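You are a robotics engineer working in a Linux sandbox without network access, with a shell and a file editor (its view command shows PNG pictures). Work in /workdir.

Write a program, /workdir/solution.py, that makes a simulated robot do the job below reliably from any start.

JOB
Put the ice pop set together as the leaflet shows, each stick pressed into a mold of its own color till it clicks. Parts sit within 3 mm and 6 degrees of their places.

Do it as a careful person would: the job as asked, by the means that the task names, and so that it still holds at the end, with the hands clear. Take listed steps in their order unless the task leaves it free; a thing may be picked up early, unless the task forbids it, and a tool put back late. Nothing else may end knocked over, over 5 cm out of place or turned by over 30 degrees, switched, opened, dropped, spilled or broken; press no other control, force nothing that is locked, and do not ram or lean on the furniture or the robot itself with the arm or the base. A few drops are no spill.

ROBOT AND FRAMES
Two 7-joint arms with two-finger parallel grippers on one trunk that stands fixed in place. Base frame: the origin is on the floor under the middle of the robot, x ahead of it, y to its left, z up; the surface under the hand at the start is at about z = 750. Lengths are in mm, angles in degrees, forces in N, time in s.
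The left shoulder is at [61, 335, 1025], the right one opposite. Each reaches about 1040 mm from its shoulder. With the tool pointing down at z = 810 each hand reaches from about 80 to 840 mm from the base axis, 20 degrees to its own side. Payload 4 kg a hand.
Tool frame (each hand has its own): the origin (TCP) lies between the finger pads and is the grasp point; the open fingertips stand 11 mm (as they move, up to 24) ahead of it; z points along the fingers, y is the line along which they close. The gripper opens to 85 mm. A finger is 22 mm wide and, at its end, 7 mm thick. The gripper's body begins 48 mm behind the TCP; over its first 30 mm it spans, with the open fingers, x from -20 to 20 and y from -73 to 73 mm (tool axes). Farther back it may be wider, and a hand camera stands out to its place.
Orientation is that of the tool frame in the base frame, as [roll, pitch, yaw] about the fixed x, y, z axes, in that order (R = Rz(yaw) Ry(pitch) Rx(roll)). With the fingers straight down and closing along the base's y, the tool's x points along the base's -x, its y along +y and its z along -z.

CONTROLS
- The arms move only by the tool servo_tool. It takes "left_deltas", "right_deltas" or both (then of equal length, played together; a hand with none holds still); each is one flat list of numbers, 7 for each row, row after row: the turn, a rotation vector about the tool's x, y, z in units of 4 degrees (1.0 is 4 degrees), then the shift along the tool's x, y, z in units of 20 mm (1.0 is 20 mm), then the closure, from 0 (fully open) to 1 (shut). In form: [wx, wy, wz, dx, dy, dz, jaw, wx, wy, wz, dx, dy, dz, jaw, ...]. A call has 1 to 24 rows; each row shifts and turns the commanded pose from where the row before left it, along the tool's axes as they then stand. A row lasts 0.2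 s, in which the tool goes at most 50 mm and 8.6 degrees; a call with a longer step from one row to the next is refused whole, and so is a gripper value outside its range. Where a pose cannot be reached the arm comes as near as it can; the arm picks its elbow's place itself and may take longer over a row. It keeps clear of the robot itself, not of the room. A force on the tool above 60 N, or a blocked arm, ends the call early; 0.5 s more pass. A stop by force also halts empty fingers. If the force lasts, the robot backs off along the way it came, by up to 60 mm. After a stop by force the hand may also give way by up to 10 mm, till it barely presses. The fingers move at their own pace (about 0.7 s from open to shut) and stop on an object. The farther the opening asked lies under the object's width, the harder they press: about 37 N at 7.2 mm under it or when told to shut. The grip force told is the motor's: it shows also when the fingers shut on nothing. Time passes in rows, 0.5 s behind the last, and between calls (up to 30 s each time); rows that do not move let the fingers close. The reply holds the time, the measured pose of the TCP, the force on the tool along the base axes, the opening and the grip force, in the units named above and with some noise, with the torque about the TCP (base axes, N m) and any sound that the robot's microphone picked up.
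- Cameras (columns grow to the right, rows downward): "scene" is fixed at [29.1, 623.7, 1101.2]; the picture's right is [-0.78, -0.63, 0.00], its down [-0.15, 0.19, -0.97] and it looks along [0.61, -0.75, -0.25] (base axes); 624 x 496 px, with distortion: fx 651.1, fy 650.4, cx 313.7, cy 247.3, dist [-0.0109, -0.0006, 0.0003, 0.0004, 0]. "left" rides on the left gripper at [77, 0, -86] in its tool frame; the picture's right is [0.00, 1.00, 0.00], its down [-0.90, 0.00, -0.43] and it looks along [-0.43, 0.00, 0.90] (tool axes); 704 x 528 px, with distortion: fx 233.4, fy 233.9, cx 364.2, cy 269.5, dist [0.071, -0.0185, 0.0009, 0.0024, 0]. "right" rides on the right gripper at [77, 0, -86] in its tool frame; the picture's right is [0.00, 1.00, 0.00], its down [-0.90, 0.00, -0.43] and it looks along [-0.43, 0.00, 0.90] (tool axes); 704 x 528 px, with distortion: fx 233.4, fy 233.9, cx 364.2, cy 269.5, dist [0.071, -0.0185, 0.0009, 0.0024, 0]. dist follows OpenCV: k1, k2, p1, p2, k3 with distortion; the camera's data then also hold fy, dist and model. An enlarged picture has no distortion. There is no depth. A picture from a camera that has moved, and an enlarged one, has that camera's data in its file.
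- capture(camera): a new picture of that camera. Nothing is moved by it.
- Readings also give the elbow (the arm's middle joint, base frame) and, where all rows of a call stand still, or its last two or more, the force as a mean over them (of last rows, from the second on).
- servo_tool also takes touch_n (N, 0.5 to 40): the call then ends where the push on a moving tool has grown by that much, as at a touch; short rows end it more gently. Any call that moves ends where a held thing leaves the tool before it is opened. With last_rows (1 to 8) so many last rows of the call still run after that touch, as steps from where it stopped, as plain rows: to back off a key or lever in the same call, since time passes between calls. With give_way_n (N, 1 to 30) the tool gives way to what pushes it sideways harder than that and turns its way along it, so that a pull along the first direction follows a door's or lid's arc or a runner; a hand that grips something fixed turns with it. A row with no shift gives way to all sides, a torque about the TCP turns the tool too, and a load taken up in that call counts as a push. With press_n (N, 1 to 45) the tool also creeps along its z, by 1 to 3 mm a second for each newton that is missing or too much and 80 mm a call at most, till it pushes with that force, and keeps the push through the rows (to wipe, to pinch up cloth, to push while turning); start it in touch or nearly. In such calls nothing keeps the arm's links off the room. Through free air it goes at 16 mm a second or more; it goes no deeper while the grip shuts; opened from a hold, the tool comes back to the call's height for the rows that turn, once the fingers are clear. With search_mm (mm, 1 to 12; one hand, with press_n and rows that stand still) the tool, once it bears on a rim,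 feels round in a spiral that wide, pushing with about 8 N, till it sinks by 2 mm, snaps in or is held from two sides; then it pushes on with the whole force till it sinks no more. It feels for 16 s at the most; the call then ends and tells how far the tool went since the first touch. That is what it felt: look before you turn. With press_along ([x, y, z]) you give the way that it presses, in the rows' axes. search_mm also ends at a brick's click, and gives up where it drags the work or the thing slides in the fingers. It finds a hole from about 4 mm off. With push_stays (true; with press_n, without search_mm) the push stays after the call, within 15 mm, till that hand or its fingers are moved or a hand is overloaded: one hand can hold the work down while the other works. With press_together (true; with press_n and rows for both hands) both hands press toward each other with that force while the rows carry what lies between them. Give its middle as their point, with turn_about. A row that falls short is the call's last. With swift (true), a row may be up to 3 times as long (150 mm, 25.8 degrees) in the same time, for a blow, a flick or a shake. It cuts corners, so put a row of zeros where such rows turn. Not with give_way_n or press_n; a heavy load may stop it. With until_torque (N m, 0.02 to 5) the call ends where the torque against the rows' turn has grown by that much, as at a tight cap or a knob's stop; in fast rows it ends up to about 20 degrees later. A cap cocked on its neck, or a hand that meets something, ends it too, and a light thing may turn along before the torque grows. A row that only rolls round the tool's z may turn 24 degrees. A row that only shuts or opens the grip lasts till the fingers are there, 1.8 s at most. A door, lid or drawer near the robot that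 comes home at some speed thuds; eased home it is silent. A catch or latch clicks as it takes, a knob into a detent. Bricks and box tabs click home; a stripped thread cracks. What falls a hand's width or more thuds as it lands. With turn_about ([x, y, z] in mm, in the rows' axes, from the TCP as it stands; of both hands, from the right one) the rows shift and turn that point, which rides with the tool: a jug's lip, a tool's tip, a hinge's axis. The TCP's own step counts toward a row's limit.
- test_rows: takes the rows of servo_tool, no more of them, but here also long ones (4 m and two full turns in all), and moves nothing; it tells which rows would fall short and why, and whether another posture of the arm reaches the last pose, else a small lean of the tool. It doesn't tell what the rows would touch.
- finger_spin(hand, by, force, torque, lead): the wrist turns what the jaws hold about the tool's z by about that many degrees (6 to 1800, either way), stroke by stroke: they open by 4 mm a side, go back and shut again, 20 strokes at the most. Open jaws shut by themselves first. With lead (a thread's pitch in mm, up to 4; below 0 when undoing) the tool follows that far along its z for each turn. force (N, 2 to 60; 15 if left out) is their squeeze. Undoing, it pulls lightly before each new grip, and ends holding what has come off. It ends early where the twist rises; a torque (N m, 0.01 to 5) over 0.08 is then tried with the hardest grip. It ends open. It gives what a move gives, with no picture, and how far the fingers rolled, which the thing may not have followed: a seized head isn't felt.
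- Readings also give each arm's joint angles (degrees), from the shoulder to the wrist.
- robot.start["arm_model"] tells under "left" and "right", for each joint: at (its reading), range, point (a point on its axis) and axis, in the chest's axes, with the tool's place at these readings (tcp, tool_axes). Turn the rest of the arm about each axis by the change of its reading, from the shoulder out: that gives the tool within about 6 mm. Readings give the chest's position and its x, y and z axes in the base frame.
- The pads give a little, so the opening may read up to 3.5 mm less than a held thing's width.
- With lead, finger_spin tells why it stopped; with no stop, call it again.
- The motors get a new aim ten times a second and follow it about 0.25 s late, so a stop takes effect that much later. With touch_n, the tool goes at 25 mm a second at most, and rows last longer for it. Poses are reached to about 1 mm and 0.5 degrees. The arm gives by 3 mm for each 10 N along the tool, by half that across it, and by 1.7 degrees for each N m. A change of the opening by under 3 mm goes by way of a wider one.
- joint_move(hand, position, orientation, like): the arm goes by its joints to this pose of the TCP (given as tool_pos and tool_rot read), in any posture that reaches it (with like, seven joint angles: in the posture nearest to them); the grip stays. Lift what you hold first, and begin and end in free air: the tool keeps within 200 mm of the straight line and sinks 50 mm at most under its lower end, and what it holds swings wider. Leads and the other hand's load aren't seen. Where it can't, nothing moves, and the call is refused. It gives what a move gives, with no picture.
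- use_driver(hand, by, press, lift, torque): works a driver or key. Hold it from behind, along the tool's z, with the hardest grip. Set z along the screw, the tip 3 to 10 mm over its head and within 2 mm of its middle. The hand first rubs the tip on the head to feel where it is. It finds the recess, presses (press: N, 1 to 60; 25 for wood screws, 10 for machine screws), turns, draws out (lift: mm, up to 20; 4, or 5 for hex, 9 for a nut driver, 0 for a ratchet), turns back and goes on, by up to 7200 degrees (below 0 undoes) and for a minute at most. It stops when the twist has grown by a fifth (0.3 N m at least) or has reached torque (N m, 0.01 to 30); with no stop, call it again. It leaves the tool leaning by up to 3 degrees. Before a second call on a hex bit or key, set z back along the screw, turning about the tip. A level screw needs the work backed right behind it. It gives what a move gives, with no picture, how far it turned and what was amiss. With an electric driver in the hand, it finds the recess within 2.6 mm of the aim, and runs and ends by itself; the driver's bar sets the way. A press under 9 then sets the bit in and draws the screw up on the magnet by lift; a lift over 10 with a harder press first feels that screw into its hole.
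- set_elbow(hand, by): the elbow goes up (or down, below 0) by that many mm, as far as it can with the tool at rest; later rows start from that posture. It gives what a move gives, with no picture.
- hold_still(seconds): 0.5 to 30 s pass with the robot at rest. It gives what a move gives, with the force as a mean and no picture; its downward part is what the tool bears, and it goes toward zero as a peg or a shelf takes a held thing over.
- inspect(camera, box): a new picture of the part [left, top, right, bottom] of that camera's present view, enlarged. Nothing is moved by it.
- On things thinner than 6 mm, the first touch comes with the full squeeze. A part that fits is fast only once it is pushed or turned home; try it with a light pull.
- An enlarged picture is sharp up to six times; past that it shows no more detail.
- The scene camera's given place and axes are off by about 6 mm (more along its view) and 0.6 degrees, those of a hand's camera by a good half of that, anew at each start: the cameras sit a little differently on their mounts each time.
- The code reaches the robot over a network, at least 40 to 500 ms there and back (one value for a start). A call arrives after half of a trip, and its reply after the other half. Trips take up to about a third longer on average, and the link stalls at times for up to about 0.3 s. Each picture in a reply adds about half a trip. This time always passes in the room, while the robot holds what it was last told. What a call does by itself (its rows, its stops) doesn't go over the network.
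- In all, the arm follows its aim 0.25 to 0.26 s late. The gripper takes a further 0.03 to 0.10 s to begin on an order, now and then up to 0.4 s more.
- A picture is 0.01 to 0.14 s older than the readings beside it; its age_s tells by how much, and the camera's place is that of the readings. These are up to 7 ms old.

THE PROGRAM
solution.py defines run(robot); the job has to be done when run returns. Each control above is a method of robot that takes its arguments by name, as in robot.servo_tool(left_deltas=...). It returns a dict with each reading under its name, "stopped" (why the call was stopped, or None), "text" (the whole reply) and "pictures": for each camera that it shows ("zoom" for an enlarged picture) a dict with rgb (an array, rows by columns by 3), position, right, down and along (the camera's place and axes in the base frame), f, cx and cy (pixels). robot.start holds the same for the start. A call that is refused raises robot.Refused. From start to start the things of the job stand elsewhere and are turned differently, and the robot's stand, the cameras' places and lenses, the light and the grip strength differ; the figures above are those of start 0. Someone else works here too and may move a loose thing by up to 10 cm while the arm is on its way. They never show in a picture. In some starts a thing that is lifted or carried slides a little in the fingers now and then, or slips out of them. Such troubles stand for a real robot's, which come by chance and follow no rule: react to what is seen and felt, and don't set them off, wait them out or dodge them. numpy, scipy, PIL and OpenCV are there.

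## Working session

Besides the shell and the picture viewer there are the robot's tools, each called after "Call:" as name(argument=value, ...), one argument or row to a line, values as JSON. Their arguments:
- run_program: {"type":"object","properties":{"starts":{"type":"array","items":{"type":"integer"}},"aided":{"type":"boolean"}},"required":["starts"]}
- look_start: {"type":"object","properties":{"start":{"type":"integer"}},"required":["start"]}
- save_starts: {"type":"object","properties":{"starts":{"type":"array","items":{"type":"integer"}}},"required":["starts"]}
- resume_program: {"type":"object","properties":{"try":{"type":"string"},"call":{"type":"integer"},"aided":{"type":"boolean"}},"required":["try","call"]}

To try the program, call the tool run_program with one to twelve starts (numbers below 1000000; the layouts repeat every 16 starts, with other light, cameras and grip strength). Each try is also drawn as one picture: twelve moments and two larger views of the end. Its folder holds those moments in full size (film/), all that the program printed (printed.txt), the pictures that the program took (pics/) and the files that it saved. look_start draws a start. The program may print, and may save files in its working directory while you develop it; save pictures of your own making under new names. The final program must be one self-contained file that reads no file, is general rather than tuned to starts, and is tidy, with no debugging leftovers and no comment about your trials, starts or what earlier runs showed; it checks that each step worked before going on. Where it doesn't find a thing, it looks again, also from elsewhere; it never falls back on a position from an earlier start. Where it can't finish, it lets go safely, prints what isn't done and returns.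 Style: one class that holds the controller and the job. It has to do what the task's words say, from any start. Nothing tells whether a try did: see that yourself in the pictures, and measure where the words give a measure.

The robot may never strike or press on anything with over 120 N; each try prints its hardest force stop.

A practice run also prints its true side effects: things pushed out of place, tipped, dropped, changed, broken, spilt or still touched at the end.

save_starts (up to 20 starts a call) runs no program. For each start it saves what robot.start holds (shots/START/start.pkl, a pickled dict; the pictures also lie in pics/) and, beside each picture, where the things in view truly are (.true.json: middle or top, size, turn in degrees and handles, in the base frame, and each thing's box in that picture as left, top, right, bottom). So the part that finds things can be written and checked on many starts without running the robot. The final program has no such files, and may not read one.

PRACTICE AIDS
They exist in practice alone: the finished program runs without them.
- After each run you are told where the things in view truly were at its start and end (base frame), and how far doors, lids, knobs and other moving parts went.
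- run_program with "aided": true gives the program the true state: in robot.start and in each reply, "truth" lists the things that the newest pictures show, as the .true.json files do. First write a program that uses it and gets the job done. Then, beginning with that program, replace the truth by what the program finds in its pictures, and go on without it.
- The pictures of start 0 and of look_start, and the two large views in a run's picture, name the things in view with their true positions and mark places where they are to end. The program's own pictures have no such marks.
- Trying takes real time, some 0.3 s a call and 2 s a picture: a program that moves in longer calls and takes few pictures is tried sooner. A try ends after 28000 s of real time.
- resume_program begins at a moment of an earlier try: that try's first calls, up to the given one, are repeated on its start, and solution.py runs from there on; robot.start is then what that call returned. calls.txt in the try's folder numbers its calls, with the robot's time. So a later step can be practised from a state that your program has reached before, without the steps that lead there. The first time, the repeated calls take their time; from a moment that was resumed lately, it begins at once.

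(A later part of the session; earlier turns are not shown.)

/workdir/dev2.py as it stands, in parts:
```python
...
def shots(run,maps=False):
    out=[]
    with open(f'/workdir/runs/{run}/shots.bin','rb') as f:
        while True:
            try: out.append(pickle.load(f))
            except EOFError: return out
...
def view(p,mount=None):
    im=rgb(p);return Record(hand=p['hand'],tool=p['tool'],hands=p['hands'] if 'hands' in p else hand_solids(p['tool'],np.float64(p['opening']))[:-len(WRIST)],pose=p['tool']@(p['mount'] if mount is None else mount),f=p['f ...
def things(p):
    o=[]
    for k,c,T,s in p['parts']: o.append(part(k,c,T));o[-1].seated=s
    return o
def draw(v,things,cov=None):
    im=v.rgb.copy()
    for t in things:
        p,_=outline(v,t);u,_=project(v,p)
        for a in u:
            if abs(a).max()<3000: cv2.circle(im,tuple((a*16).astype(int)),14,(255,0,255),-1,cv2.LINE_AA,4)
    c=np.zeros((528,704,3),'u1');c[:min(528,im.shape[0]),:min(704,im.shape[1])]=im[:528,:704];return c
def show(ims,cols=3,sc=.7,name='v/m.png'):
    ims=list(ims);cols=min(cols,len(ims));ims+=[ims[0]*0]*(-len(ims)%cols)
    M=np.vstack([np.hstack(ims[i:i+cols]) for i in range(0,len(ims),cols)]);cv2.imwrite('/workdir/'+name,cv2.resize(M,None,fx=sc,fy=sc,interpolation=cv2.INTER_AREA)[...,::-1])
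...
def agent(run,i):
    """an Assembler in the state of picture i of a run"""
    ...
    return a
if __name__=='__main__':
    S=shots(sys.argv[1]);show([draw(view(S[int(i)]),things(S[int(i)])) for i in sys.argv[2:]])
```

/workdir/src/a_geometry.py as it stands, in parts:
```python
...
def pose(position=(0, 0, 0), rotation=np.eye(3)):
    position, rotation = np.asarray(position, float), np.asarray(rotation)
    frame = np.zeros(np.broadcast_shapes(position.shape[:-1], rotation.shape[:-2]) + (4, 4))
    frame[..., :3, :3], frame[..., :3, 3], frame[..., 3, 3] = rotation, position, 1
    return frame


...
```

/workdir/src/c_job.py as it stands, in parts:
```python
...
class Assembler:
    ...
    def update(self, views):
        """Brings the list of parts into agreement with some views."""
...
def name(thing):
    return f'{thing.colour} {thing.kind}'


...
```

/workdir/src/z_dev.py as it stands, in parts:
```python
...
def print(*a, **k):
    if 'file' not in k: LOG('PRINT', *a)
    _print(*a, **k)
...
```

Call:
run_program(
  starts=[0,1,2,4,5,6,8,9],
  aided=true,
)

```text
start 0: the program ran to its end; ended at 972 s after 482 calls; force stops 0; side effects: none; picture: runs/011_start0/film.png
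truly, at the start (base frame, mm): blue stand leg middle [693.0, 55.0, 804.0], turned -90.0 degrees; blue stand leg middle [693.0, -295.0, 804.0], turned -90.0 degrees; white rack plate middle [698.0, -120.0, 776.0], turned -90.0 degrees; red ice pop mold middle [628.0, 247.0, 805.0], turned 63.0 degrees; yellow ice pop mold middle [694.0, 100.0, 805.0], turned -161.0 degrees; green ice pop mold middle [396.0, 115.0, 763.0], turned 78.0 degrees; green ice pop mold middle [704.0, 170.0, 805.0], turned 135.0 degrees; red ice pop mold middle [530.0, 294.0, 805.0], turned -165.0 degrees; yellow ice pop mold middle [629.0, 146.0, 805.0], turned 92.0 degrees; red ice pop stick middle [525.0, -292.0, 779.0], turned -171.0 degrees; yellow ice pop stick middle [636.0, -350.0, 779.0], turned -112.0 degrees; green ice pop stick middle [421.0, -326.0, 767.0], turned -134.0 degrees; green ice pop stick middle [414.0, -91.0, 766.0], turned -56.0 degrees; red ice pop stick middle [387.0, -159.0, 766.0], turned -14.0 degrees; yellow ice pop stick middle [410.0, -464.0, 767.0], turned 2.0 degrees; ice pop stand foot middle [538.0, -120.0, 775.0], turned -90.0 degrees
truly, at the end (base frame, mm): blue stand leg middle [538.0, -12.0, 810.0], turned -90.0 degrees; blue stand leg middle [539.0, -228.0, 810.0], turned 90.0 degrees; white rack plate middle [539.0, -120.0, 852.0], turned -90.0 degrees; red ice pop mold middle [571.0, -56.0, 817.0], turned -90.0 degrees; yellow ice pop mold middle [571.0, -121.0, 817.0], turned -90.0 degrees; green ice pop mold middle [571.0, -184.0, 817.0], turned -85.0 degrees; green ice pop mold middle [508.0, -57.0, 817.0], turned -89.0 degrees; red ice pop mold middle [508.0, -119.0, 817.0], turned -89.0 degrees; yellow ice pop mold middle [508.0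, -185.0, 817.0], turned 90.0 degrees; red ice pop stick middle [571.0, -56.0, 858.0], turned 89.0 degrees; yellow ice pop stick middle [508.0, -185.0, 858.0], turned 88.0 degrees; green ice pop stick middle [571.0, -184.0, 858.0], turned 91.0 degrees; green ice pop stick middle [508.0, -57.0, 858.0], turned -87.0 degrees; red ice pop stick middle [508.0, -119.0, 858.0], turned -89.0 degrees; yellow ice pop stick middle [571.0, -121.0, 858.0], turned 89.0 degrees; tray divider middle [388.0, 641.0, 788.0], turned -90.0 degrees
the blue leg is no longer where it was; looking again
The set is put together.

start 1: the program ran to its end; ended at 904 s after 431 calls; force stops 0; side effects: none; picture: runs/011_start1/film.png
truly, at the start (base frame, mm): blue stand leg middle [693.0, 205.0, 804.0], turned -90.0 degrees; blue stand leg middle [693.0, -145.0, 804.0], turned -90.0 degrees; white rack plate middle [698.0, 30.0, 776.0], turned -90.0 degrees; red ice pop mold middle [679.0, 275.0, 805.0], turned 92.0 degrees; yellow ice pop mold middle [645.0, 416.0, 805.0], turned -36.0 degrees; green ice pop mold middle [406.0, 318.0, 793.0], turned -17.0 degrees; green ice pop mold middle [406.0, 204.0, 793.0], turned -121.0 degrees; red ice pop mold middle [422.0, 395.0, 793.0], turned 160.0 degrees; yellow ice pop mold middle [573.0, 415.0, 805.0], turned 164.0 degrees; red ice pop stick middle [547.0, -373.0, 779.0], turned 164.0 degrees; yellow ice pop stick middle [650.0, -290.0, 779.0], turned 167.0 degrees; green ice pop stick middle [503.0, -197.0, 812.0], turned 91.0 degrees; green ice pop stick middle [423.0, -72.0, 766.0], turned -68.0 degrees; red ice pop stick middle [444.0, -295.0, 776.0], turned 82.0 degrees; yellow ice pop stick middle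 [690.0, -228.0, 779.0], turned 22.0 degrees; ice pop stand foot middle [538.0, 30.0, 775.0], turned -90.0 degrees
truly, at the end (base frame, mm): blue stand leg middle [539.0, -78.0, 810.0], turned 90.0 degrees; blue stand leg middle [539.0, 138.0, 810.0], turned -90.0 degrees; white rack plate middle [539.0, 29.0, 852.0], turned -90.0 degrees; red ice pop mold middle [506.0, 29.0, 817.0], turned -90.0 degrees; yellow ice pop mold middle [571.0, 29.0, 817.0], turned -92.0 degrees; green ice pop mold middle [507.0, 94.0, 817.0], turned 91.0 degrees; green ice pop mold middle [570.0, -35.0, 817.0], turned 91.0 degrees; red ice pop mold middle [572.0, 93.0, 817.0], turned -90.0 degrees; yellow ice pop mold middle [508.0, -34.0, 817.0], turned -90.0 degrees; red ice pop stick middle [506.0, 30.0, 858.0], turned 90.0 degrees; yellow ice pop stick middle [508.0, -34.0, 858.0], turned 91.0 degrees; green ice pop stick middle [569.0, -36.0, 858.0], turned 91.0 degrees; green ice pop stick middle [507.0, 95.0, 858.0], turned -87.0 degrees; red ice pop stick middle [571.0, 93.0, 858.0], turned 90.0 degrees; yellow ice pop stick middle [571.0, 30.0, 858.0], turned 88.0 degrees
The set is put together.

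start 2: the program ran to its end; ended at 962 s after 469 calls; force stops 0; side effects: none; picture: runs/011_start2/film.png
truly, at the start (base frame, mm): blue stand leg middle [743.0, 205.0, 804.0], turned -90.0 degrees; blue stand leg middle [743.0, -145.0, 804.0], turned -90.0 degrees; white rack plate middle [748.0, 30.0, 776.0], turned -90.0 degrees; red ice pop mold middle [679.0, 432.0, 805.0], turned 80.0 degrees; yellow ice pop mold middle [788.0, 281.0, 805.0], turned -91.0 degrees; green ice pop mold middle [710.0, 287.0, 805.0], turned 164.0 degrees; green ice pop mold middle [460.0, 363.0, 793.0], turned -131.0 degrees; red ice pop mold middle [519.0, 446.0, 805.0], turned -94.0 degrees; yellow ice pop mold middle [463.0, 178.0, 793.0], turned -112.0 degrees; red ice pop stick middle [511.0, -327.0, 779.0], turned 170.0 degrees; yellow ice pop stick middle [631.0, -366.0, 779.0], turned -58.0 degrees; green ice pop stick middle [593.0, -340.0, 779.0], turned -11.0 degrees; green ice pop stick middle [752.0, -191.0, 779.0], turned 108.0 degrees; red ice pop stick middle [709.0, -304.0, 779.0], turned -45.0 degrees; yellow ice pop stick middle [660.0, -299.0, 778.0], turned -146.0 degrees; ice pop stand foot middle [588.0, 30.0, 775.0], turned -90.0 degrees
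truly, at the end (base frame, mm): blue stand leg middle [587.0, -78.0, 810.0], turned -91.0 degrees; blue stand leg middle [589.0, 138.0, 810.0], turned -91.0 degrees; white rack plate middle [588.0, 31.0, 852.0], turned -91.0 degrees; red ice pop mold middle [557.0, 31.0, 817.0], turned 90.0 degrees; yellow ice pop mold middle [556.0, -33.0, 817.0], turned -91.0 degrees; green ice pop mold middle [620.0, -34.0, 817.0], turned 89.0 degrees; green ice pop mold middle [558.0, 95.0, 817.0], turned 89.0 degrees; red ice pop mold middle [621.0, 95.0, 817.0], turned 90.0 degrees; yellow ice pop mold middle [620.0, 30.0, 817.0], turned -91.0 degrees; red ice pop stick middle [620.0, 95.0, 858.0], turned 89.0 degrees; yellow ice pop stick middle [620.0, 31.0, 858.0], turned -93.0 degrees; green ice pop stick middle [619.0, -33.0, 858.0], turned 90.0 degrees; green ice pop stick middle [558.0, 95.0, 858.0], turned 88.0 degrees; red ice pop stick middle [557.0, 32.0, 858.0], turned 91.0 degrees; yellow ice pop stick middle [556.0, -33.0, 858.0], turned -92.0 degrees
the right arm cannot go there: it found no way there; nothing moved; looking again
The set is put together.

start 4: the program ran to its end; ended at 25 s after 12 calls; force stops 0; side effects: none; picture: runs/011_start4/film.png
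truly, at the start (base frame, mm): blue stand leg middle [743.0, 105.0, 804.0], turned -90.0 degrees; blue stand leg middle [743.0, -245.0, 804.0], turned -90.0 degrees; white rack plate middle [748.0, -70.0, 776.0], turned -90.0 degrees; red ice pop mold middle [540.0, 439.0, 763.0], turned 138.0 degrees; yellow ice pop mold middle [675.0, 304.0, 805.0], turned 12.0 degrees; green ice pop mold middle [496.0, 273.0, 805.0], turned 55.0 degrees; green ice pop mold middle [498.0, 161.0, 805.0], turned 176.0 degrees; red ice pop mold middle [481.0, -18.0, 793.0], turned 110.0 degrees; yellow ice pop mold middle [473.0, 74.0, 793.0], turned 88.0 degrees; red ice pop stick middle [475.0, -247.0, 770.0], turned 178.0 degrees; yellow ice pop stick middle [510.0, -176.0, 777.0], turned 93.0 degrees; green ice pop stick middle [778.0, -351.0, 779.0], turned -113.0 degrees; green ice pop stick middle [709.0, -336.0, 779.0], turned -154.0 degrees; red ice pop stick middle [627.0, -209.0, 780.0], turned -72.0 degrees; yellow ice pop stick middle [711.0, -456.0, 779.0], turned 113.0 degrees; ice pop stand foot middle [588.0, -70.0, 775.0], turned -90.0 degrees
truly, at the end (base frame, mm): blue stand leg middle [743.0, 105.0, 804.0], turned -90.0 degrees; blue stand leg middle [743.0, -245.0, 804.0], turned -90.0 degrees; white rack plate middle [748.0, -70.0, 776.0], turned -90.0 degrees; red ice pop mold middle [540.0, 439.0, 763.0], turned 138.0 degrees; yellow ice pop mold middle [675.0, 304.0, 805.0], turned 12.0 degrees; green ice pop mold middle [496.0, 273.0, 805.0], turned 55.0 degrees; green ice pop mold middle [498.0, 161.0, 805.0], turned 176.0 degrees; red ice pop mold middle [481.0, -18.0, 793.0], turned 110.0 degrees; yellow ice pop mold middle [473.0, 74.0, 793.0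], turned 88.0 degrees; red ice pop stick middle [475.0, -247.0, 770.0], turned 178.0 degrees; yellow ice pop stick middle [510.0, -176.0, 777.0], turned 93.0 degrees; green ice pop stick middle [778.0, -351.0, 779.0], turned -113.0 degrees; green ice pop stick middle [709.0, -336.0, 779.0], turned -154.0 degrees; red ice pop stick middle [627.0, -209.0, 780.0], turned -72.0 degrees; yellow ice pop stick middle [711.0, -456.0, 779.0], turned 113.0 degrees; ice pop stand foot middle [588.0, -70.0, 775.0], turned -90.0 degrees
Stopped: the right arm has no free way.
Not done: the whole set

start 5: the program ran to its end; ended at 1237 s after 568 calls; force stops 0; side effects: none; picture: runs/011_start5/film.png
truly, at the start (base frame, mm): blue stand leg middle [693.0, 255.0, 804.0], turned -90.0 degrees; blue stand leg middle [693.0, -95.0, 804.0], turned -90.0 degrees; white rack plate middle [698.0, 80.0, 776.0], turned -90.0 degrees; red ice pop mold middle [616.0, 255.0, 805.0], turned -96.0 degrees; yellow ice pop mold middle [455.0, 323.0, 805.0], turned -81.0 degrees; green ice pop mold middle [626.0, 473.0, 805.0], turned -105.0 degrees; green ice pop mold middle [497.0, 495.0, 805.0], turned 53.0 degrees; red ice pop mold middle [386.0, 253.0, 763.0], turned -104.0 degrees; yellow ice pop mold middle [703.0, 326.0, 805.0], turned 162.0 degrees; red ice pop stick middle [671.0, -235.0, 779.0], turned -148.0 degrees; yellow ice pop stick middle [373.0, 74.0, 767.0], turned 156.0 degrees; green ice pop stick middle [656.0, -293.0, 779.0], turned -97.0 degrees; green ice pop stick middle [448.0, -312.0, 779.0], turned 143.0 degrees; red ice pop stick middle [624.0, -152.0, 779.0], turned 175.0 degrees; yellow ice pop stick middle [263.0, -72.0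, 767.0], turned -92.0 degrees; ice pop stand foot middle [538.0, 80.0, 775.0], turned -90.0 degrees
truly, at the end (base frame, mm): blue stand leg middle [539.0, -28.0, 810.0], turned -90.0 degrees; blue stand leg middle [539.0, 188.0, 810.0], turned -90.0 degrees; white rack plate middle [539.0, 80.0, 852.0], turned -90.0 degrees; red ice pop mold middle [507.0, 81.0, 817.0], turned -91.0 degrees; yellow ice pop mold middle [572.0, 80.0, 817.0], turned -90.0 degrees; green ice pop mold middle [571.0, 16.0, 817.0], turned 92.0 degrees; green ice pop mold middle [507.0, 143.0, 817.0], turned -86.0 degrees; red ice pop mold middle [571.0, 145.0, 817.0], turned 90.0 degrees; yellow ice pop mold middle [508.0, 17.0, 817.0], turned 91.0 degrees; red ice pop stick middle [571.0, 144.0, 858.0], turned 90.0 degrees; yellow ice pop stick middle [508.0, 17.0, 858.0], turned 90.0 degrees; green ice pop stick middle [506.0, 143.0, 858.0], turned -85.0 degrees; green ice pop stick middle [571.0, 17.0, 858.0], turned 91.0 degrees; red ice pop stick middle [507.0, 81.0, 858.0], turned -91.0 degrees; yellow ice pop stick middle [572.0, 81.0, 858.0], turned -91.0 degrees
the red stick slipped out; looking again
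the right arm has no free way; looking again
the red stick does not lie in the hand as it should; looking again
the red stick does not lie in the hand as it should
the red stick does not lie in the hand as it should
the red stick does not lie in the hand as it should
The set is put together.

start 6: the program ran to its end; ended at 1126 s after 512 calls; force stops 0; side effects: none; picture: runs/011_start6/film.png
truly, at the start (base frame, mm): blue stand leg middle [743.0, 105.0, 804.0], turned -90.0 degrees; blue stand leg middle [743.0, -245.0, 804.0], turned -90.0 degrees; white rack plate middle [748.0, -70.0, 776.0], turned -90.0 degrees; red ice pop mold middle [678.0, 288.0, 805.0], turned 59.0 degrees; yellow ice pop mold middle [460.0, 180.0, 793.0], turned -102.0 degrees; green ice pop mold middle [715.0, 184.0, 805.0], turned 144.0 degrees; green ice pop mold middle [597.0, 344.0, 805.0], turned -31.0 degrees; red ice pop mold middle [804.0, 189.0, 805.0], turned 133.0 degrees; yellow ice pop mold middle [511.0, 97.0, 805.0], turned -125.0 degrees; red ice pop stick middle [547.0, -458.0, 779.0], turned 67.0 degrees; yellow ice pop stick middle [455.0, -100.0, 767.0], turned -39.0 degrees; green ice pop stick middle [740.0, -396.0, 779.0], turned 124.0 degrees; green ice pop stick middle [387.0, -358.0, 767.0], turned 94.0 degrees; red ice pop stick middle [513.0, -302.0, 779.0], turned -95.0 degrees; yellow ice pop stick middle [735.0, -288.0, 779.0], turned -127.0 degrees; ice pop stand foot middle [588.0, -70.0, 775.0], turned -90.0 degrees
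truly, at the end (base frame, mm): blue stand leg middle [588.0, -178.0, 810.0], turned -90.0 degrees; blue stand leg middle [588.0, 38.0, 810.0], turned -90.0 degrees; white rack plate middle [589.0, -71.0, 852.0], turned -90.0 degrees; red ice pop mold middle [557.0, -72.0, 817.0], turned -90.0 degrees; yellow ice pop mold middle [621.0, -70.0, 817.0], turned -91.0 degrees; green ice pop mold middle [620.0, -135.0, 817.0], turned 89.0 degrees; green ice pop mold middle [557.0, -6.0, 817.0], turned 91.0 degrees; red ice pop mold middle [622.0, -7.0, 817.0], turned 90.0 degrees; yellow ice pop mold middle [557.0, -133.0, 817.0], turned -89.0 degrees; red ice pop stick middle [558.0, -71.0, 858.0], turned 90.0 degrees; yellow ice pop stick middle [621.0, -70.0, 858.0], turned -92.0 degrees; green ice pop stick middle [557.0, -5.0, 858.0], turned 90.0 degrees; green ice pop stick middle [620.0, -136.0, 858.0], turned -91.0 degrees; red ice pop stick middle [622.0, -7.0, 858.0], turned 89.0 degrees; yellow ice pop stick middle [557.0, -134.0, 858.0], turned 89.0 degrees; tray divider middle [438.0, 691.0, 788.0], turned -90.0 degrees
the left arm cannot go there: it found no way there; nothing moved; looking again
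The set is put together.

start 8: the program ran to its end; ended at 1322 s after 647 calls; force stops 0; side effects: none; picture: runs/011_start8/film.png
truly, at the start (base frame, mm): blue stand leg middle [693.0, 255.0, 804.0], turned -90.0 degrees; blue stand leg middle [693.0, -95.0, 804.0], turned -90.0 degrees; white rack plate middle [698.0, 80.0, 776.0], turned -90.0 degrees; red ice pop mold middle [647.0, 312.0, 805.0], turned -75.0 degrees; yellow ice pop mold middle [477.0, 545.0, 763.0], turned 174.0 degrees; green ice pop mold middle [430.0, 226.0, 793.0], turned 95.0 degrees; green ice pop mold middle [638.0, 384.0, 805.0], turned -45.0 degrees; red ice pop mold middle [421.0, 154.0, 793.0], turned -126.0 degrees; yellow ice pop mold middle [738.0, 334.0, 805.0], turned -6.0 degrees; red ice pop stick middle [660.0, -184.0, 779.0], turned 39.0 degrees; yellow ice pop stick middle [538.0, -213.0, 779.0], turned 12.0 degrees; green ice pop stick middle [457.0, -215.0, 779.0], turned 29.0 degrees; green ice pop stick middle [515.0, -305.0, 779.0], turned 84.0 degrees; red ice pop stick middle [576.0, -344.0, 779.0], turned 0.0 degrees; yellow ice pop stick middle [340.0, -156.0, 767.0], turned -64.0 degrees; ice pop stand foot middle [538.0, 80.0, 775.0], turned -90.0 degrees
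truly, at the end (base frame, mm): blue stand leg middle [539.0, -27.0, 810.0], turned -91.0 degrees; blue stand leg middle [542.0, 189.0, 810.0], turned -91.0 degrees; white rack plate middle [541.0, 82.0, 852.0], turned -91.0 degrees; red ice pop mold middle [573.0, 146.0, 817.0], turned 86.0 degrees; yellow ice pop mold middle [508.0, 19.0, 817.0], turned 87.0 degrees; green ice pop mold middle [571.0, 18.0, 817.0], turned 89.0 degrees; green ice pop mold middle [510.0, 145.0, 817.0], turned 89.0 degrees; red ice pop mold middle [508.0, 83.0, 817.0], turned -92.0 degrees; yellow ice pop mold middle [572.0, 81.0, 817.0], turned -91.0 degrees; red ice pop stick middle [508.0, 83.0, 858.0], turned 88.0 degrees; yellow ice pop stick middle [508.0, 19.0, 858.0], turned 87.0 degrees; green ice pop stick middle [510.0, 145.0, 858.0], turned 88.0 degrees; green ice pop stick middle [571.0, 19.0, 858.0], turned 89.0 degrees; red ice pop stick middle [573.0, 148.0, 858.0], turned 86.0 degrees; yellow ice pop stick middle [572.0, 82.0, 858.0], turned 89.0 degrees
the yellow stick does not lie in the hand as it should; looking again
the yellow stick does not go in
the blue leg is no longer where it was; looking again
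the yellow stick slipped out; looking again
the yellow stick slipped out; looking again
The set is put together.

start 9: the program ran to its end; ended at 1158 s after 500 calls; force stops 0; side effects: none; picture: runs/011_start9/film.png
truly, at the start (base frame, mm): blue stand leg middle [743.0, 105.0, 804.0], turned -90.0 degrees; blue stand leg middle [743.0, -245.0, 804.0], turned -90.0 degrees; white rack plate middle [748.0, -70.0, 776.0], turned -90.0 degrees; red ice pop mold middle [692.0, 296.0, 805.0], turned 104.0 degrees; yellow ice pop mold middle [531.0, 403.0, 763.0], turned 42.0 degrees; green ice pop mold middle [476.0, 244.0, 793.0], turned 117.0 degrees; green ice pop mold middle [717.0, 225.0, 805.0], turned 33.0 degrees; red ice pop mold middle [762.0, 151.0, 805.0], turned -103.0 degrees; yellow ice pop mold middle [623.0, 130.0, 805.0], turned -90.0 degrees; red ice pop stick middle [704.0, -410.0, 779.0], turned 127.0 degrees; yellow ice pop stick middle [679.0, -255.0, 779.0], turned -128.0 degrees; green ice pop stick middle [676.0, -327.0, 779.0], turned -163.0 degrees; green ice pop stick middle [505.0, -276.0, 780.0], turned -56.0 degrees; red ice pop stick middle [511.0, -415.0, 779.0], turned -32.0 degrees; yellow ice pop stick middle [579.0, -311.0, 795.0], turned -85.0 degrees; ice pop stand foot middle [588.0, -70.0, 775.0], turned -90.0 degrees
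truly, at the end (base frame, mm): blue stand leg middle [589.0, -178.0, 810.0], turned -90.0 degrees; blue stand leg middle [589.0, 38.0, 810.0], turned -90.0 degrees; white rack plate middle [589.0, -70.0, 852.0], turned -90.0 degrees; red ice pop mold middle [558.0, -71.0, 817.0], turned 90.0 degrees; yellow ice pop mold middle [557.0, -134.0, 817.0], turned -90.0 degrees; green ice pop mold middle [622.0, -134.0, 817.0], turned -89.0 degrees; green ice pop mold middle [558.0, -6.0, 817.0], turned 90.0 degrees; red ice pop mold middle [620.0, -6.0, 817.0], turned -90.0 degrees; yellow ice pop mold middle [621.0, -70.0, 817.0], turned -90.0 degrees; red ice pop stick middle [620.0, -6.0, 858.0], turned 89.0 degrees; yellow ice pop stick middle [557.0, -135.0, 858.0], turned 90.0 degrees; green ice pop stick middle [558.0, -6.0, 858.0], turned 90.0 degrees; green ice pop stick middle [621.0, -135.0, 858.0], turned 90.0 degrees; red ice pop stick middle [558.0, -70.0, 858.0], turned -89.0 degrees; yellow ice pop stick middle [621.0, -69.0, 858.0], turned -90.0 degrees; tray divider middle [438.0, 691.0, 788.0], turned -90.0 degrees
The set is put together.
```

```bash
cd /workdir && cat > lg.sh <<'EOF'
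# lg.sh RUN PATTERN BEFORE AFTER
grep -v '^[0-9]* #[0-9]* \(red\|green\|yellow\|blue\) \[' runs/$1/log.txt | grep -v ' check .* 0\.[89]' | grep -v 'travel .* 1 \[' | grep -B${3:-6} -A${4:-3} "$2" | cut -c1-${5:-190}
EOF
for s in 0 2 6; do echo == $s; sh lg.sh 011_start$s 'PRINT.*again' 5 5; done; echo == 4; cat runs/011_start4/log.txt; grep END runs/011_*/log.txt
```

```text
== 0
212 #34 width 7.6 8
226 #36 in hand 0.77 [ 0.  -5.4 -0.6  2.4  0.   8.1] at [ 312.8 -418.5  793.3]
234 #36 PLAN blue leg [ 313.  -420.1  776.8] left 8 22 1.6 [-1.   0.  -0.3] [ 538.  -228.3  810.5] True 233.8
241 #36 travel left 2 [ 70.  58. -11.  43.  18.  62. -24.] 3.2
249 #37 before grasp 0.41 [-0.2  0.   0.   0.   0.2  0. ] at [ 313.2 -420.   776.8]
249 #37 PRINT the blue leg is no longer where it was; looking again
311 #49 check blue leg False 0.46 at [ 315.9 -422.   777.6]
311 #49 found blue leg 0.97 err [-0.2  1.   0.7] tilt 0/0
311 #49 survey []
311 #49 PLAN blue leg [ 324.8 -438.   792.7] right 8 22 0.5 [ 0.3  0.  -1. ] [ 538.1 -227.7  810.1] True 311.0
328 #50 before grasp 0.95 [ 0.  -0.   1.3  0.3 -0.2 -0. ] err [-0.2  1.3  0.7] tilt 0/0
== 2
763 #99 REFUSED joint_move it found no way there; nothing moved
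763 #99 REFUSED joint_move it found no way there; nothing moved
774 #99 REFUSED joint_move it found no way there; nothing moved
774 #99 REFUSED joint_move it found no way there; nothing moved
774 #99 REFUSED joint_move it found no way there; nothing moved
774 #99 PRINT the right arm cannot go there: it found no way there; nothing moved; looking again
774 #99 REFUSED joint_move it found no way there; nothing moved
774 #99 REFUSED joint_move it found no way there; nothing moved
784 #101 in hand 0.96 [-0.  -0.6 -0.2 -0.6 -0.1  0.8] err [-1.   0.5  0.7] tilt 103/104
851 #113 check yellow mold True 0.59 err [-0.7 -1.   0.6] tilt 0/0
851 #113 check green mold True 0.71 err [-0.6  0.5  1.3] tilt 0/0
== 6
664 #84 width 12.1 12.2
668 #84 travel left 2 [ 53.  35.  -0.  72.  -1.  73. -91.] 3.4
668 #84 REFUSED joint_move it found no way there; nothing moved
672 #84 REFUSED joint_move it found no way there; nothing moved
674 #84 REFUSED joint_move it found no way there; nothing moved
674 #84 PRINT the left arm cannot go there: it found no way there; nothing moved; looking again
674 #84 REFUSED joint_move it found no way there; nothing moved
686 #86 in hand 0.96 [-0.1 -0.5  0.6  0.6  0.2  0.5] err [-0.1 -0.7  1.6] tilt 104/104
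760 #98 survey []
760 #98 PLAN yellow stick [362.6 -69.9 768.5] left 22.0 36.0 2.1 [-0.  -1.  -0.3] [621.  -69.8 859.5] True 760.4
778 #99 before grasp 0.95 [ 0.   0.  -0.   1.4  0.1  0.8] err [ 0.3 -1.4  1.5] tilt 104/104
== 4
0 #0 travel right 1 [-72.  11.  -0. 108. -42.  93.  70.] 2.0
4 #0 travel left 1 [  7.  41.   0.  50. -22.  89. 131.] 0.8
7 #1 travel left 1 [-13.  10. -45.  94.   6.  59. 146.] 1.1
10 #2 travel left 1 [-72.  11.   0. 108. -42.  93.  70.] 2.0
16 #2 travel right 1 [-13.  10. -45.  94.   6.  59. 146.] 1.7
21 #3 travel right 1 [  1.  41. -13.  50. -13.  87. 126.] 0.9
24 #4 PRINT Stopped: the right arm has no free way.
24 #4 PRINT Not done: the whole set
24 #4 END wall 38 cpu 4 MB 151
runs/011_start0/log.txt:972 #134 END wall 1555 cpu 121 MB 237
runs/011_start1/log.txt:904 #117 END wall 1604 cpu 102 MB 239
runs/011_start2/log.txt:962 #130 END wall 1542 cpu 110 MB 238
runs/011_start4/log.txt:24 #4 END wall 38 cpu 4 MB 151
runs/011_start5/log.txt:1237 #166 END wall 1969 cpu 141 MB 240
runs/011_start6/log.txt:1126 #136 END wall 1700 cpu 120 MB 233
runs/011_start8/log.txt:1322 #185 END wall 2121 cpu 159 MB 240
runs/011_start9/log.txt:1157 #129 END wall 1852 cpu 135 MB 238
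```

```bash
cd /workdir && for s in 5 8; do echo == $s; sh lg.sh 011_start$s 'PRINT [^T]' 7 4; done
```

```text
== 5
677 #88 placed 0.93 [-0.1  0.1  0.3  1.1  1.5  0.1] err [ 0.4  0.4 -0.2] tilt 0/1
677 #88 PLAN red stick [ 623.4 -152.2  779.9] right 22.0 29.0 3.2 [-0. -1. -0.] [506.6  80.7 857.7] True 677.4
691 #89 before grasp 0.95 [ 0.   0.2 -0.   0.3  0.   0.1] err [-0.9 -0.1  0.9] tilt 104/104
696 #89 down 0.9 [-0.2 -0.1  0.2  0.9 -0.4 -0.7]
697 #89 width 22.0 22.0
701 #89 REFUSED joint_move it found no way there; nothing moved
701 #89   > joint_move ['heard: thud', 'stopped (right hand): the held thing left the tool; the commanded pose is now the measured one']
705 #89 PRINT the red stick slipped out; looking again
768 #101 check green mold True 0.75 err [0.9 0.5 0.4] tilt 0/0
768 #101 found red stick 0.98 err [-0.2  0.3  0.7] tilt 104/104
768 #101 survey []
768 #101 PLAN yellow stick [372.8  73.6 766.7] left 22.0 36.0 3.1 [-0. -1. -0.] [507.4  16.6 858.2] True 767.5
--
788 #102 width 21.8 22.0
802 #104 in hand 0.91 [ 0.3  0.9 -0.3 -0.2  0.4  0.1] err [0.  0.3 0.1] tilt 1/1
802 #104 base 0.94 [-0.   0.  -0.1 -0.1  0.1 -0. ] err [-0.6 -0.2  0.2] tilt 0/0
807 #104   > servo_tool ['heard: snap']
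811 #104 press -0.1 [-0.  -0.5 -0.1] [0.3, 0.2, 3.1] True
816 #106 placed 0.9 [0.  0.1 0.2 0.1 0.3 0. ] err [-0.8  0.8  0.3] tilt 0/0
816 #106 PLAN green stick [ 656.2 -293.4  780. ] right 22.0 36.0 7.3 [-0. -1. -0.] [506.4 142.9 858.3] True 816.0
830 #106 PRINT the right arm has no free way; looking again
856 #111 travel right 2 [-20.  35.  16.  76. -31.  79.  85.] 1.4
862 #112 travel right 2 [-66.   4.   0. 107. -40.  91.  29.] 1.5
899 #118 survey []
899 #118 PLAN green stick [ 656.4 -293.3  779.6] right 22.0 36.0 4.2 [-0.  -1.   0.3] [312.7 178.9 766.8] False 899.0
--
985 #126 placed 0.88 [ 0.7  0.2  0.2  0.9 -0.3 -0.5] err [0.1 0.1 0.3] tilt 1/0
985 #126 PLAN red stick [ 597.6 -153.4  779.6] right 12.2 26.2 5.6 [-0.  -1.   0.3] [312.5 228.9 766.8] False 984.7
997 #127 before grasp 0.96 [-0.   0.  -0.   1.   0.   0.3] err [-0.5 -0.5  0.6] tilt 104/104
1001 #127 down 1.0 [-0.1 -0.1  0.  -0.1  0.  -1. ]
1003 #127 width 12.2 12.2
1006 #127 travel right 2 [  70.   43.   14.   57.  -10.   80. -129.] 2.4
1016 #129 in hand 0.17 [ 0.1 29.2  0.2 15.6  0.2 12.3] err [-0.4  0.5 -2.9] tilt 131/146
1016 #129 PRINT the red stick does not lie in the hand as it should; looking again
1027 #131 in hand 0.04 [ 0.  0. -0. -0.  0. -0.] at [308.1 180.8 797.4]
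1027 #131 PRINT the red stick does not lie in the hand as it should
1037 #133 in hand 0.07 [-0.   0.2  0.  -0.3  0.  -0.1] at [312.4 128.3 794.4]
1037 #133 PRINT the red stick does not lie in the hand as it should
1049 #135 in hand 0.06 [ 0.  -0.  -0.  -0.1  0.  -0.1] at [313.  -20.6 794.5]
1049 #135 PRINT the red stick does not lie in the hand as it should
1110 #147 check green mold True 0.77 err [0.8 0.3 1.2] tilt 0/0
1110 #147 found red stick 0.9 err [ 0.2 -0.7  0.8] tilt 104/104
1110 #147 survey []
1110 #147 PLAN red stick [324.2 -47.7 767.8] right 22.0 36.0 3.4 [-0.  -1.  -0.3] [508.1  80.5 858.6] True 1110.0
== 8
524 #75 placed 0.94 [-0.1  0.3 -0.7 -0.5 -0.7 -0.9] err [-0.3 -0.3  0. ] tilt 0/1
524 #75 PLAN yellow stick [ 339.5 -156.4  768.8] left 22.0 36.0 4.2 [-0.  -1.  -0.3] [569.   79.6 859.5] True 524.4
543 #76 before grasp 0.95 [ 0.  -0.1  0.   0.2  0.5  1.9] err [-2.2 -1.4  1.8] tilt 104/104
547 #76 down -0.4 [ 0.1 -0.2  0.  -0.7 -0.4  0. ]
548 #76 width 22.3 22.0
552 #76 REFUSED joint_move it found no way there; nothing moved
565 #78 in hand 0.22 [  0.  -10.1  -0.   -3.4  -0.2  12.1] at [587.2  78.9 930.4]
565 #78 PRINT the yellow stick does not lie in the hand as it should; looking again
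581 #80 in hand 0.91 [ -0.1 -33.2   0.3  10.3   0.4  14.6] err [ 0.2 -0.   1.9] tilt 71/70
581 #80   > joint_move ['the left wrist leant on something, up to 25 N']
584 #80   > servo_tool ['the left wrist leant on something, up to 28 N']
586 #80   > servo_tool ['the left wrist leant on something, up to 18 N']
--
594 #84   > joint_move ['the left wrist leant on something, up to 18 N']
596 #84   > servo_tool ['the left wrist leant on something, up to 22 N']
597 #84   > servo_tool ['the left wrist leant on something, up to 15 N']
598 #84   > joint_move ['the left wrist leant on something, up to 15 N']
599 #86 in hand 0.92 [ 0.   0.2  0.  -0.1  0.  -0.1] err [0.2 0.4 1.1] tilt 99/97
599 #86   > joint_move ['the left wrist leant on something, up to 14 N']
601 #86   > servo_tool ['the left wrist leant on something, up to 19 N']
602 #86 PRINT the yellow stick does not go in
605 #86 travel left 2 [ 24.  33. -18. 120.  78. -42. -29.] 3.7
613 #86 REFUSED joint_move it found no way there; nothing moved
623 #88 in hand 0.97 [-0.1 -1.7  0.2  1.3 -0.  -0. ] err [-0.9  0.2  0.2] tilt 102/102
688 #100 check red mold True 0.64 err [ 0.2 -0.7  1.7] tilt 0/0
688 #100 check blue leg True 0.57 err [-4.2  0.   0.3] tilt 0/0
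688 #100 survey []
688 #100 PLAN blue leg [534.8 -27.  810.3] right 24 38 29.2 [ 0.  0. -1.] [312.4 -19.4 792.7] False 688.4
700 #101 before grasp 0.38 [ 0.   0.  -0.1  0.  -0.2 -0. ] err [-4.2 -0.2  0.3] tilt 0/0
700 #101 PRINT the blue leg is no longer where it was; looking again
756 #113 survey []
756 #113 PLAN yellow stick [ 313.3 -219.3  769.1] right 22.0 36.0 3.1 [-0.  -1.  -0.3] [572.4  81.5 859.7] True 756.4
772 #114 before grasp 0.96 [-0.  -0.1  0.  -0.6  0.1  0.5] err [-0.1  1.2  2.1] tilt 104/104
776 #114 down -0.8 [-0.1  0.  -0.1  0.2  0.6  1. ]
--
1014 #137 press -1.0 [ 0.1  1.  -1. ] [-2.5, -0.7, 10.7] True
1019 #139 placed 0.77 [-0.3  0.2  0.3 -0.6  0.7 -0.8] err [0.7 0.5 0.5] tilt 0/0
1019 #139 PLAN yellow stick [ 538.5 -213.   781.5] right 6.0 20.0 8.1 [-0.3  1.   0. ] [ 312.1 -269.4  767.9] False 1019.0
1032 #140 before grasp 0.94 [ 0.  -0.5 -0.1  0.7 -0.2  0.8] err [-0.  -0.9  2.5] tilt 104/104
1036 #140 down 1.1 [-0.2 -0.3  0.   0.3 -0.6 -1. ]
1038 #140 width 2.9 6.0
1038 #140   > servo_tool ['stopped in row 4 (right hand): the held thing left the tool; the commanded pose is now the measured one']
1039 #140 PRINT the yellow stick slipped out; looking again
1062 #145 travel right 2 [-25.  32.  -0.  80. -20.  72. 123.] 1.1
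1093 #152 check yellow mold True 0.74 err [-0.6 -0.4  2.4] tilt 0/0
1093 #152 found yellow stick 0.95 err [-0.5 -0.2  2.3] tilt 104/104
1093 #152 survey []
1093 #152 PLAN yellow stick [ 538.5 -213.2  781.3] right 6.0 20.0 9.4 [ 0.3 -1.   0. ] [312.3 -69.4 767.9] False 1093.1
1116 #153 before grasp 0.95 [ 0.   0.4 -0.1 -0.3 -0.  -0. ] err [-0.8 -0.3  2.3] tilt 104/104
1120 #153 down 0.2 [-0.  -0.1 -0.1  0.2 -0.1 -0.1]
1121 #153 width 4.4 6.0
1121 #153   > servo_tool ['stopped in row 4 (right hand): the held thing left the tool; the commanded pose is now the measured one']
1123 #153 PRINT the yellow stick slipped out; looking again
1154 #159 travel right 2 [-72.  11.  -0. 108. -42.  93.  70.] 1.5
1183 #165 check red mold True 0.76 err [-0.1 -0.4  2. ] tilt 0/0
1183 #165 found yellow stick 0.9 err [-0.2 -0.3  2.4] tilt 103/104
1183 #165 survey []
```

```bash
cd /workdir && sh lg.sh 011_start0 '#34 width' 14 2; sh lg.sh 011_start8 '#165 survey' 0 9; python3 - <<'EOF'
from dev2 import *
S=shots('011_start0');print(S[35]['truth'][0])
T=shots('011_start8')
show([draw(view(p),things(p)) for p in (S[33],S[34],S[35],T[139],T[152],T[165])])
EOF
```

```text
138 #26 down 0.1 [ 0.1 -0.2  0.  -0.3 -0.7 -0.1]
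140 #26 width 22.1 22.0
153 #28 in hand 0.97 [-0.5  0.2  0.2 -0.1 -0.6  1.8] err [-0.5 -0.4  0.2] tilt 104/104
161 #28 PLAN blue leg [693.3  55.6 804. ] right 8 15 1.2 [-0.3  0.  -1. ] [538.2 -11.6 810. ] True 160.8
172 #29 before grasp 0.94 [-0.   0.  -0.4  0.1  0.4  0. ] err [0.2 0.2 0. ] tilt 1/0
175 #29 down -1.1 [-0.3 -0.1  0.1  0.1  0.2  1.2]
176 #29 width 8.4 8
183 #31 in hand 0.96 [ 0.3 -0.  -0.2 -0.4 -0.2 -2. ] err [-0.1 -0.4  1.7] tilt 0/0
183 #31 base 0.93 [ 0.  -0.  -0.   0.6 -0.2 -0. ] err [-0.  -0.3  0.2] tilt 0/0
188 #31 press 1.7 [-0.1  0.5  1.7] [-0.7, -2.2, 6.4] False
192 #33 placed 0.96 [-0.2  0.  -0.5  0.2 -0.4 -0.3] err [-0.1  0.1 -0.4] tilt 0/0
192 #33 PLAN blue leg [ 711.1 -293.2  799.6] right 8 22 10.0 [-1.   0.   0.3] [ 313.  -420.1  776.8] False 191.9
207 #34 before grasp 0.67 [-0.7  0.   0.1 -0.1  0.9 -1. ] at [ 710.1 -294.2  799.6]
210 #34 down 1.1 [ 0.1 -0.1 -0.1  0.3  0.6 -1.2]
212 #34 width 7.6 8
226 #36 in hand 0.77 [ 0.  -5.4 -0.6  2.4  0.   8.1] at [ 312.8 -418.5  793.3]
234 #36 PLAN blue leg [ 313.  -420.1  776.8] left 8 22 1.6 [-1.   0.  -0.3] [ 538.  -228.3  810.5] True 233.8
1183 #165 survey []
1183 #165 PLAN yellow stick [ 536.8 -209.3  781.4] right 6.0 20.0 9.5 [-0.3 -1.   0. ] [312.4  30.6 767.9] False 1183.1
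1204 #166 before grasp 0.93 [ 0.   0.7 -0.2  0.6  0.   0.2] err [ 0.4 -0.5  2.4] tilt 103/104
1208 #166 down 0.2 [-0.1 -0.2 -0.1  0.8  0.4 -0.5]
1209 #166 width 5.8 6.0
1217 #168 in hand 0.96 [ 0.3 -1.4 -0.8  0.5  0.3  1.1] err [-0.2 -1.   0.9] tilt 104/105
1226 #168 PLAN yellow stick [312.4  30.6 767.9] right 22.0 36.0 2.8 [-0. -1. -0.] [507.3  18.8 859. ] True 1225.5
1233 #169 before grasp 0.97 [-0.  -0.9  0.2 -0.1  0.1  0.2] err [ 0.5 -0.6  0.9] tilt 104/104
1237 #169 down 1.0 [-0.1 -0.3  0.3  1.   0.3 -0.7]
1238 #169 width 22.1 22.0
{'name': 'blue stand leg', 'centre': [538.0, -12.0, 810.0], 'size': [8.0, 50.0, 84.0], 'yaw': -90.0, 'tilt': 0, 'foot_top_z': [768.0, 852.0]}
```

View /workdir/v/m.png

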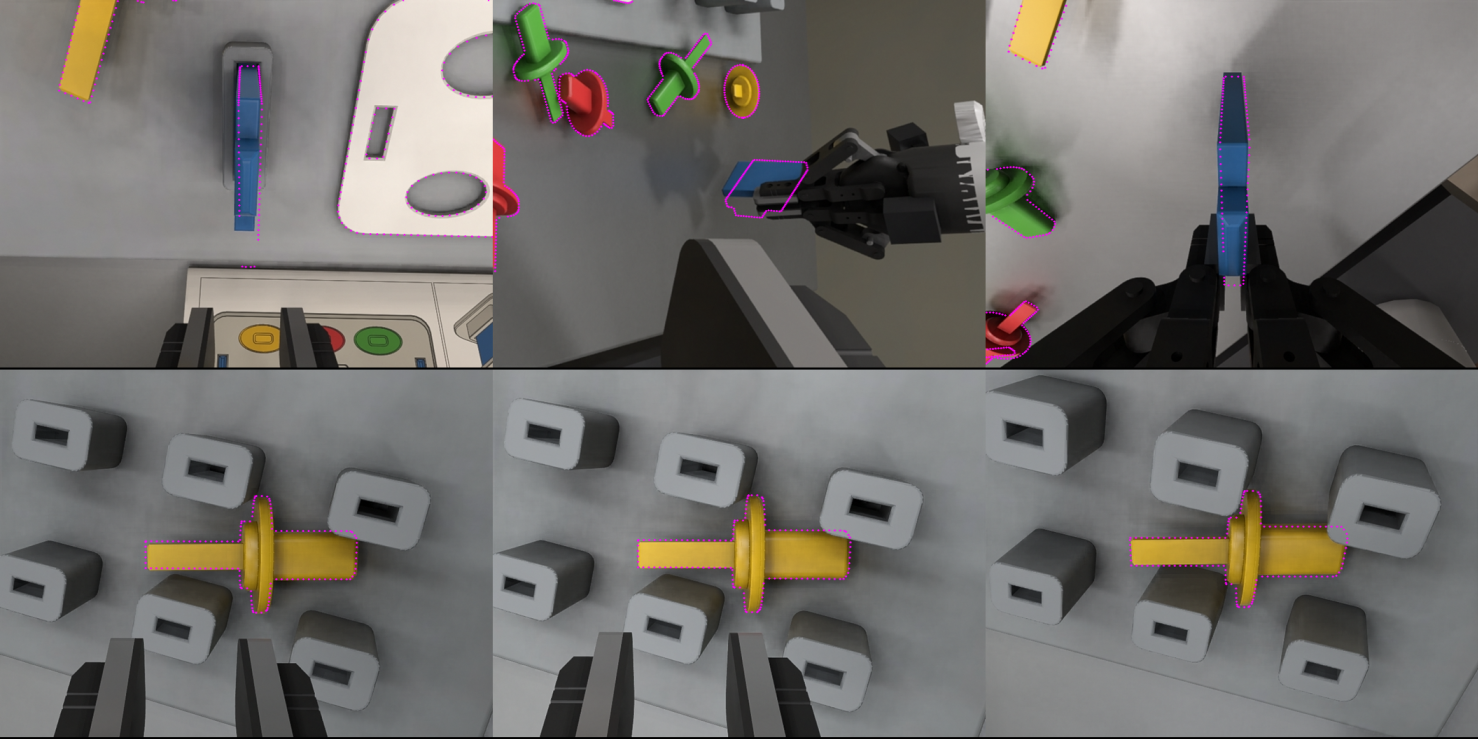

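```bash
cd /workdir && grep -h '#25 ' runs/011_start0/log.txt | grep blue; cat > t7.py <<'EOF'
# first-survey detection benchmark: t7.py RUN...
import dev2
from dev2 import *
if '-v' in sys.argv: dev2.LOG=print
def first(run):
    S=shots(run);i=next(k for k,p in enumerate(S) if len(p['parts'])>2)-1 if any(len(p['parts'])>2 for p in S) else len(S)-1
    return S,i
def truth(S):
    out=[]
    for p in S[::-1]:
        for t in p['truth']:
            if not any(t['name']==o['name'] and norm(np.subtract(t['centre'],o['centre']))<8 for o in out): out.append(t)
    return out
def errs(parts,TR):
    E=[]
    for x in parts:
        t=min((t for t in TR if x.kind in t['name'] and (x.colour in t['name'] or x.kind=='foot')),key=lambda t:norm(t['centre']-x.pose[:3,3]))
        E.append((x,x.pose[:3,3]-t['centre'],np.degrees(np.arccos(np.clip(x.pose[2,2],-1,1)))-t['tilt']))
    return E
if __name__=='__main__':
  N=int(next((a[2:] for a in sys.argv if a.startswith('-n')),12))
  for run in sys.argv[1:]:
    if run[0]=='-':continue
    S,i=first(run);a=agent(run,i);V=[view(p) for p in S[i-N+1:i+1]];t=time.time();a.update(V)
    E=errs(a.parts[2:],truth(S[:i+1]));e=np.array([x[1] for x in E])
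    print(run,'n',len(E),'mean',np.median(e,0),'max',abs(e).max(0),'minfit %.2f'%min(x.fit for x in a.parts),'t %.0f'%(time.time()-t),[(name(x),round(x.fit,2),d.round(1),round(tl)) for x,d,tl in E if norm(d)>2.8 or abs(tl)>4 or x.fit<.8])
EOF
python3 t7.py 011_start{0,1,2,5} & python3 t7.py 011_start{6,8,9} 010_start{3,7}; wait
```

```text
115 #25 blue [679.   57.  795.6] 6 [('l', 2.74)] 0.87
115 #25 blue [ 682.  -294.   777.6] 4 [('l', 2.48)] 0.84
115 #25 found blue leg 0.87 err [0.3 0.6 0. ] tilt 1/0
115 #25 found blue leg 0.84 at [ 711.1 -293.2  799.6]
011_start0 n 14 mean [0.  0.1 1.1] max [18.1  1.8  4.4] minfit 0.81 t 10 [('blue leg', np.float64(0.84), array([18.1,  1.8, -4.4]), 95)]
011_start1 n 14 mean [0.1 0.1 1.1] max [0.6 1.  2.2] minfit 0.88 t 12 []
011_start2 n 14 mean [-0.1 -0.   1.5] max [1.  0.8 1.8] minfit 0.82 t 13 []
011_start5 n 14 mean [ 0.2 -0.2  0.9] max [0.7 0.9 2.2] minfit 0.85 t 7 []
011_start6 n 14 mean [-0.2  0.1  1.8] max [1.2 0.8 2.7] minfit 0.84 t 9 [('yellow stick', np.float64(0.89), array([-1. , -0.4,  2.7]), 0)]
011_start8 n 14 mean [-0.5 -0.1  1.7] max [0.8 0.8 2.4] minfit 0.84 t 8 []
011_start9 n 14 mean [-0.1  0.3  1.4] max [ 0.9  1.2 14.8] minfit 0.67 t 16 [('blue leg', np.float64(0.67), array([-0.3,  0.7, 14.8]), 1)]
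010_start3 n 14 mean [-0.2  0.2  1.2] max [1.2 1.2 2.1] minfit 0.88 t 12 []
010_start7 n 14 mean [0.1 0.1 0.6] max [0.8 0.6 1.1] minfit 0.91 t 10 []
```

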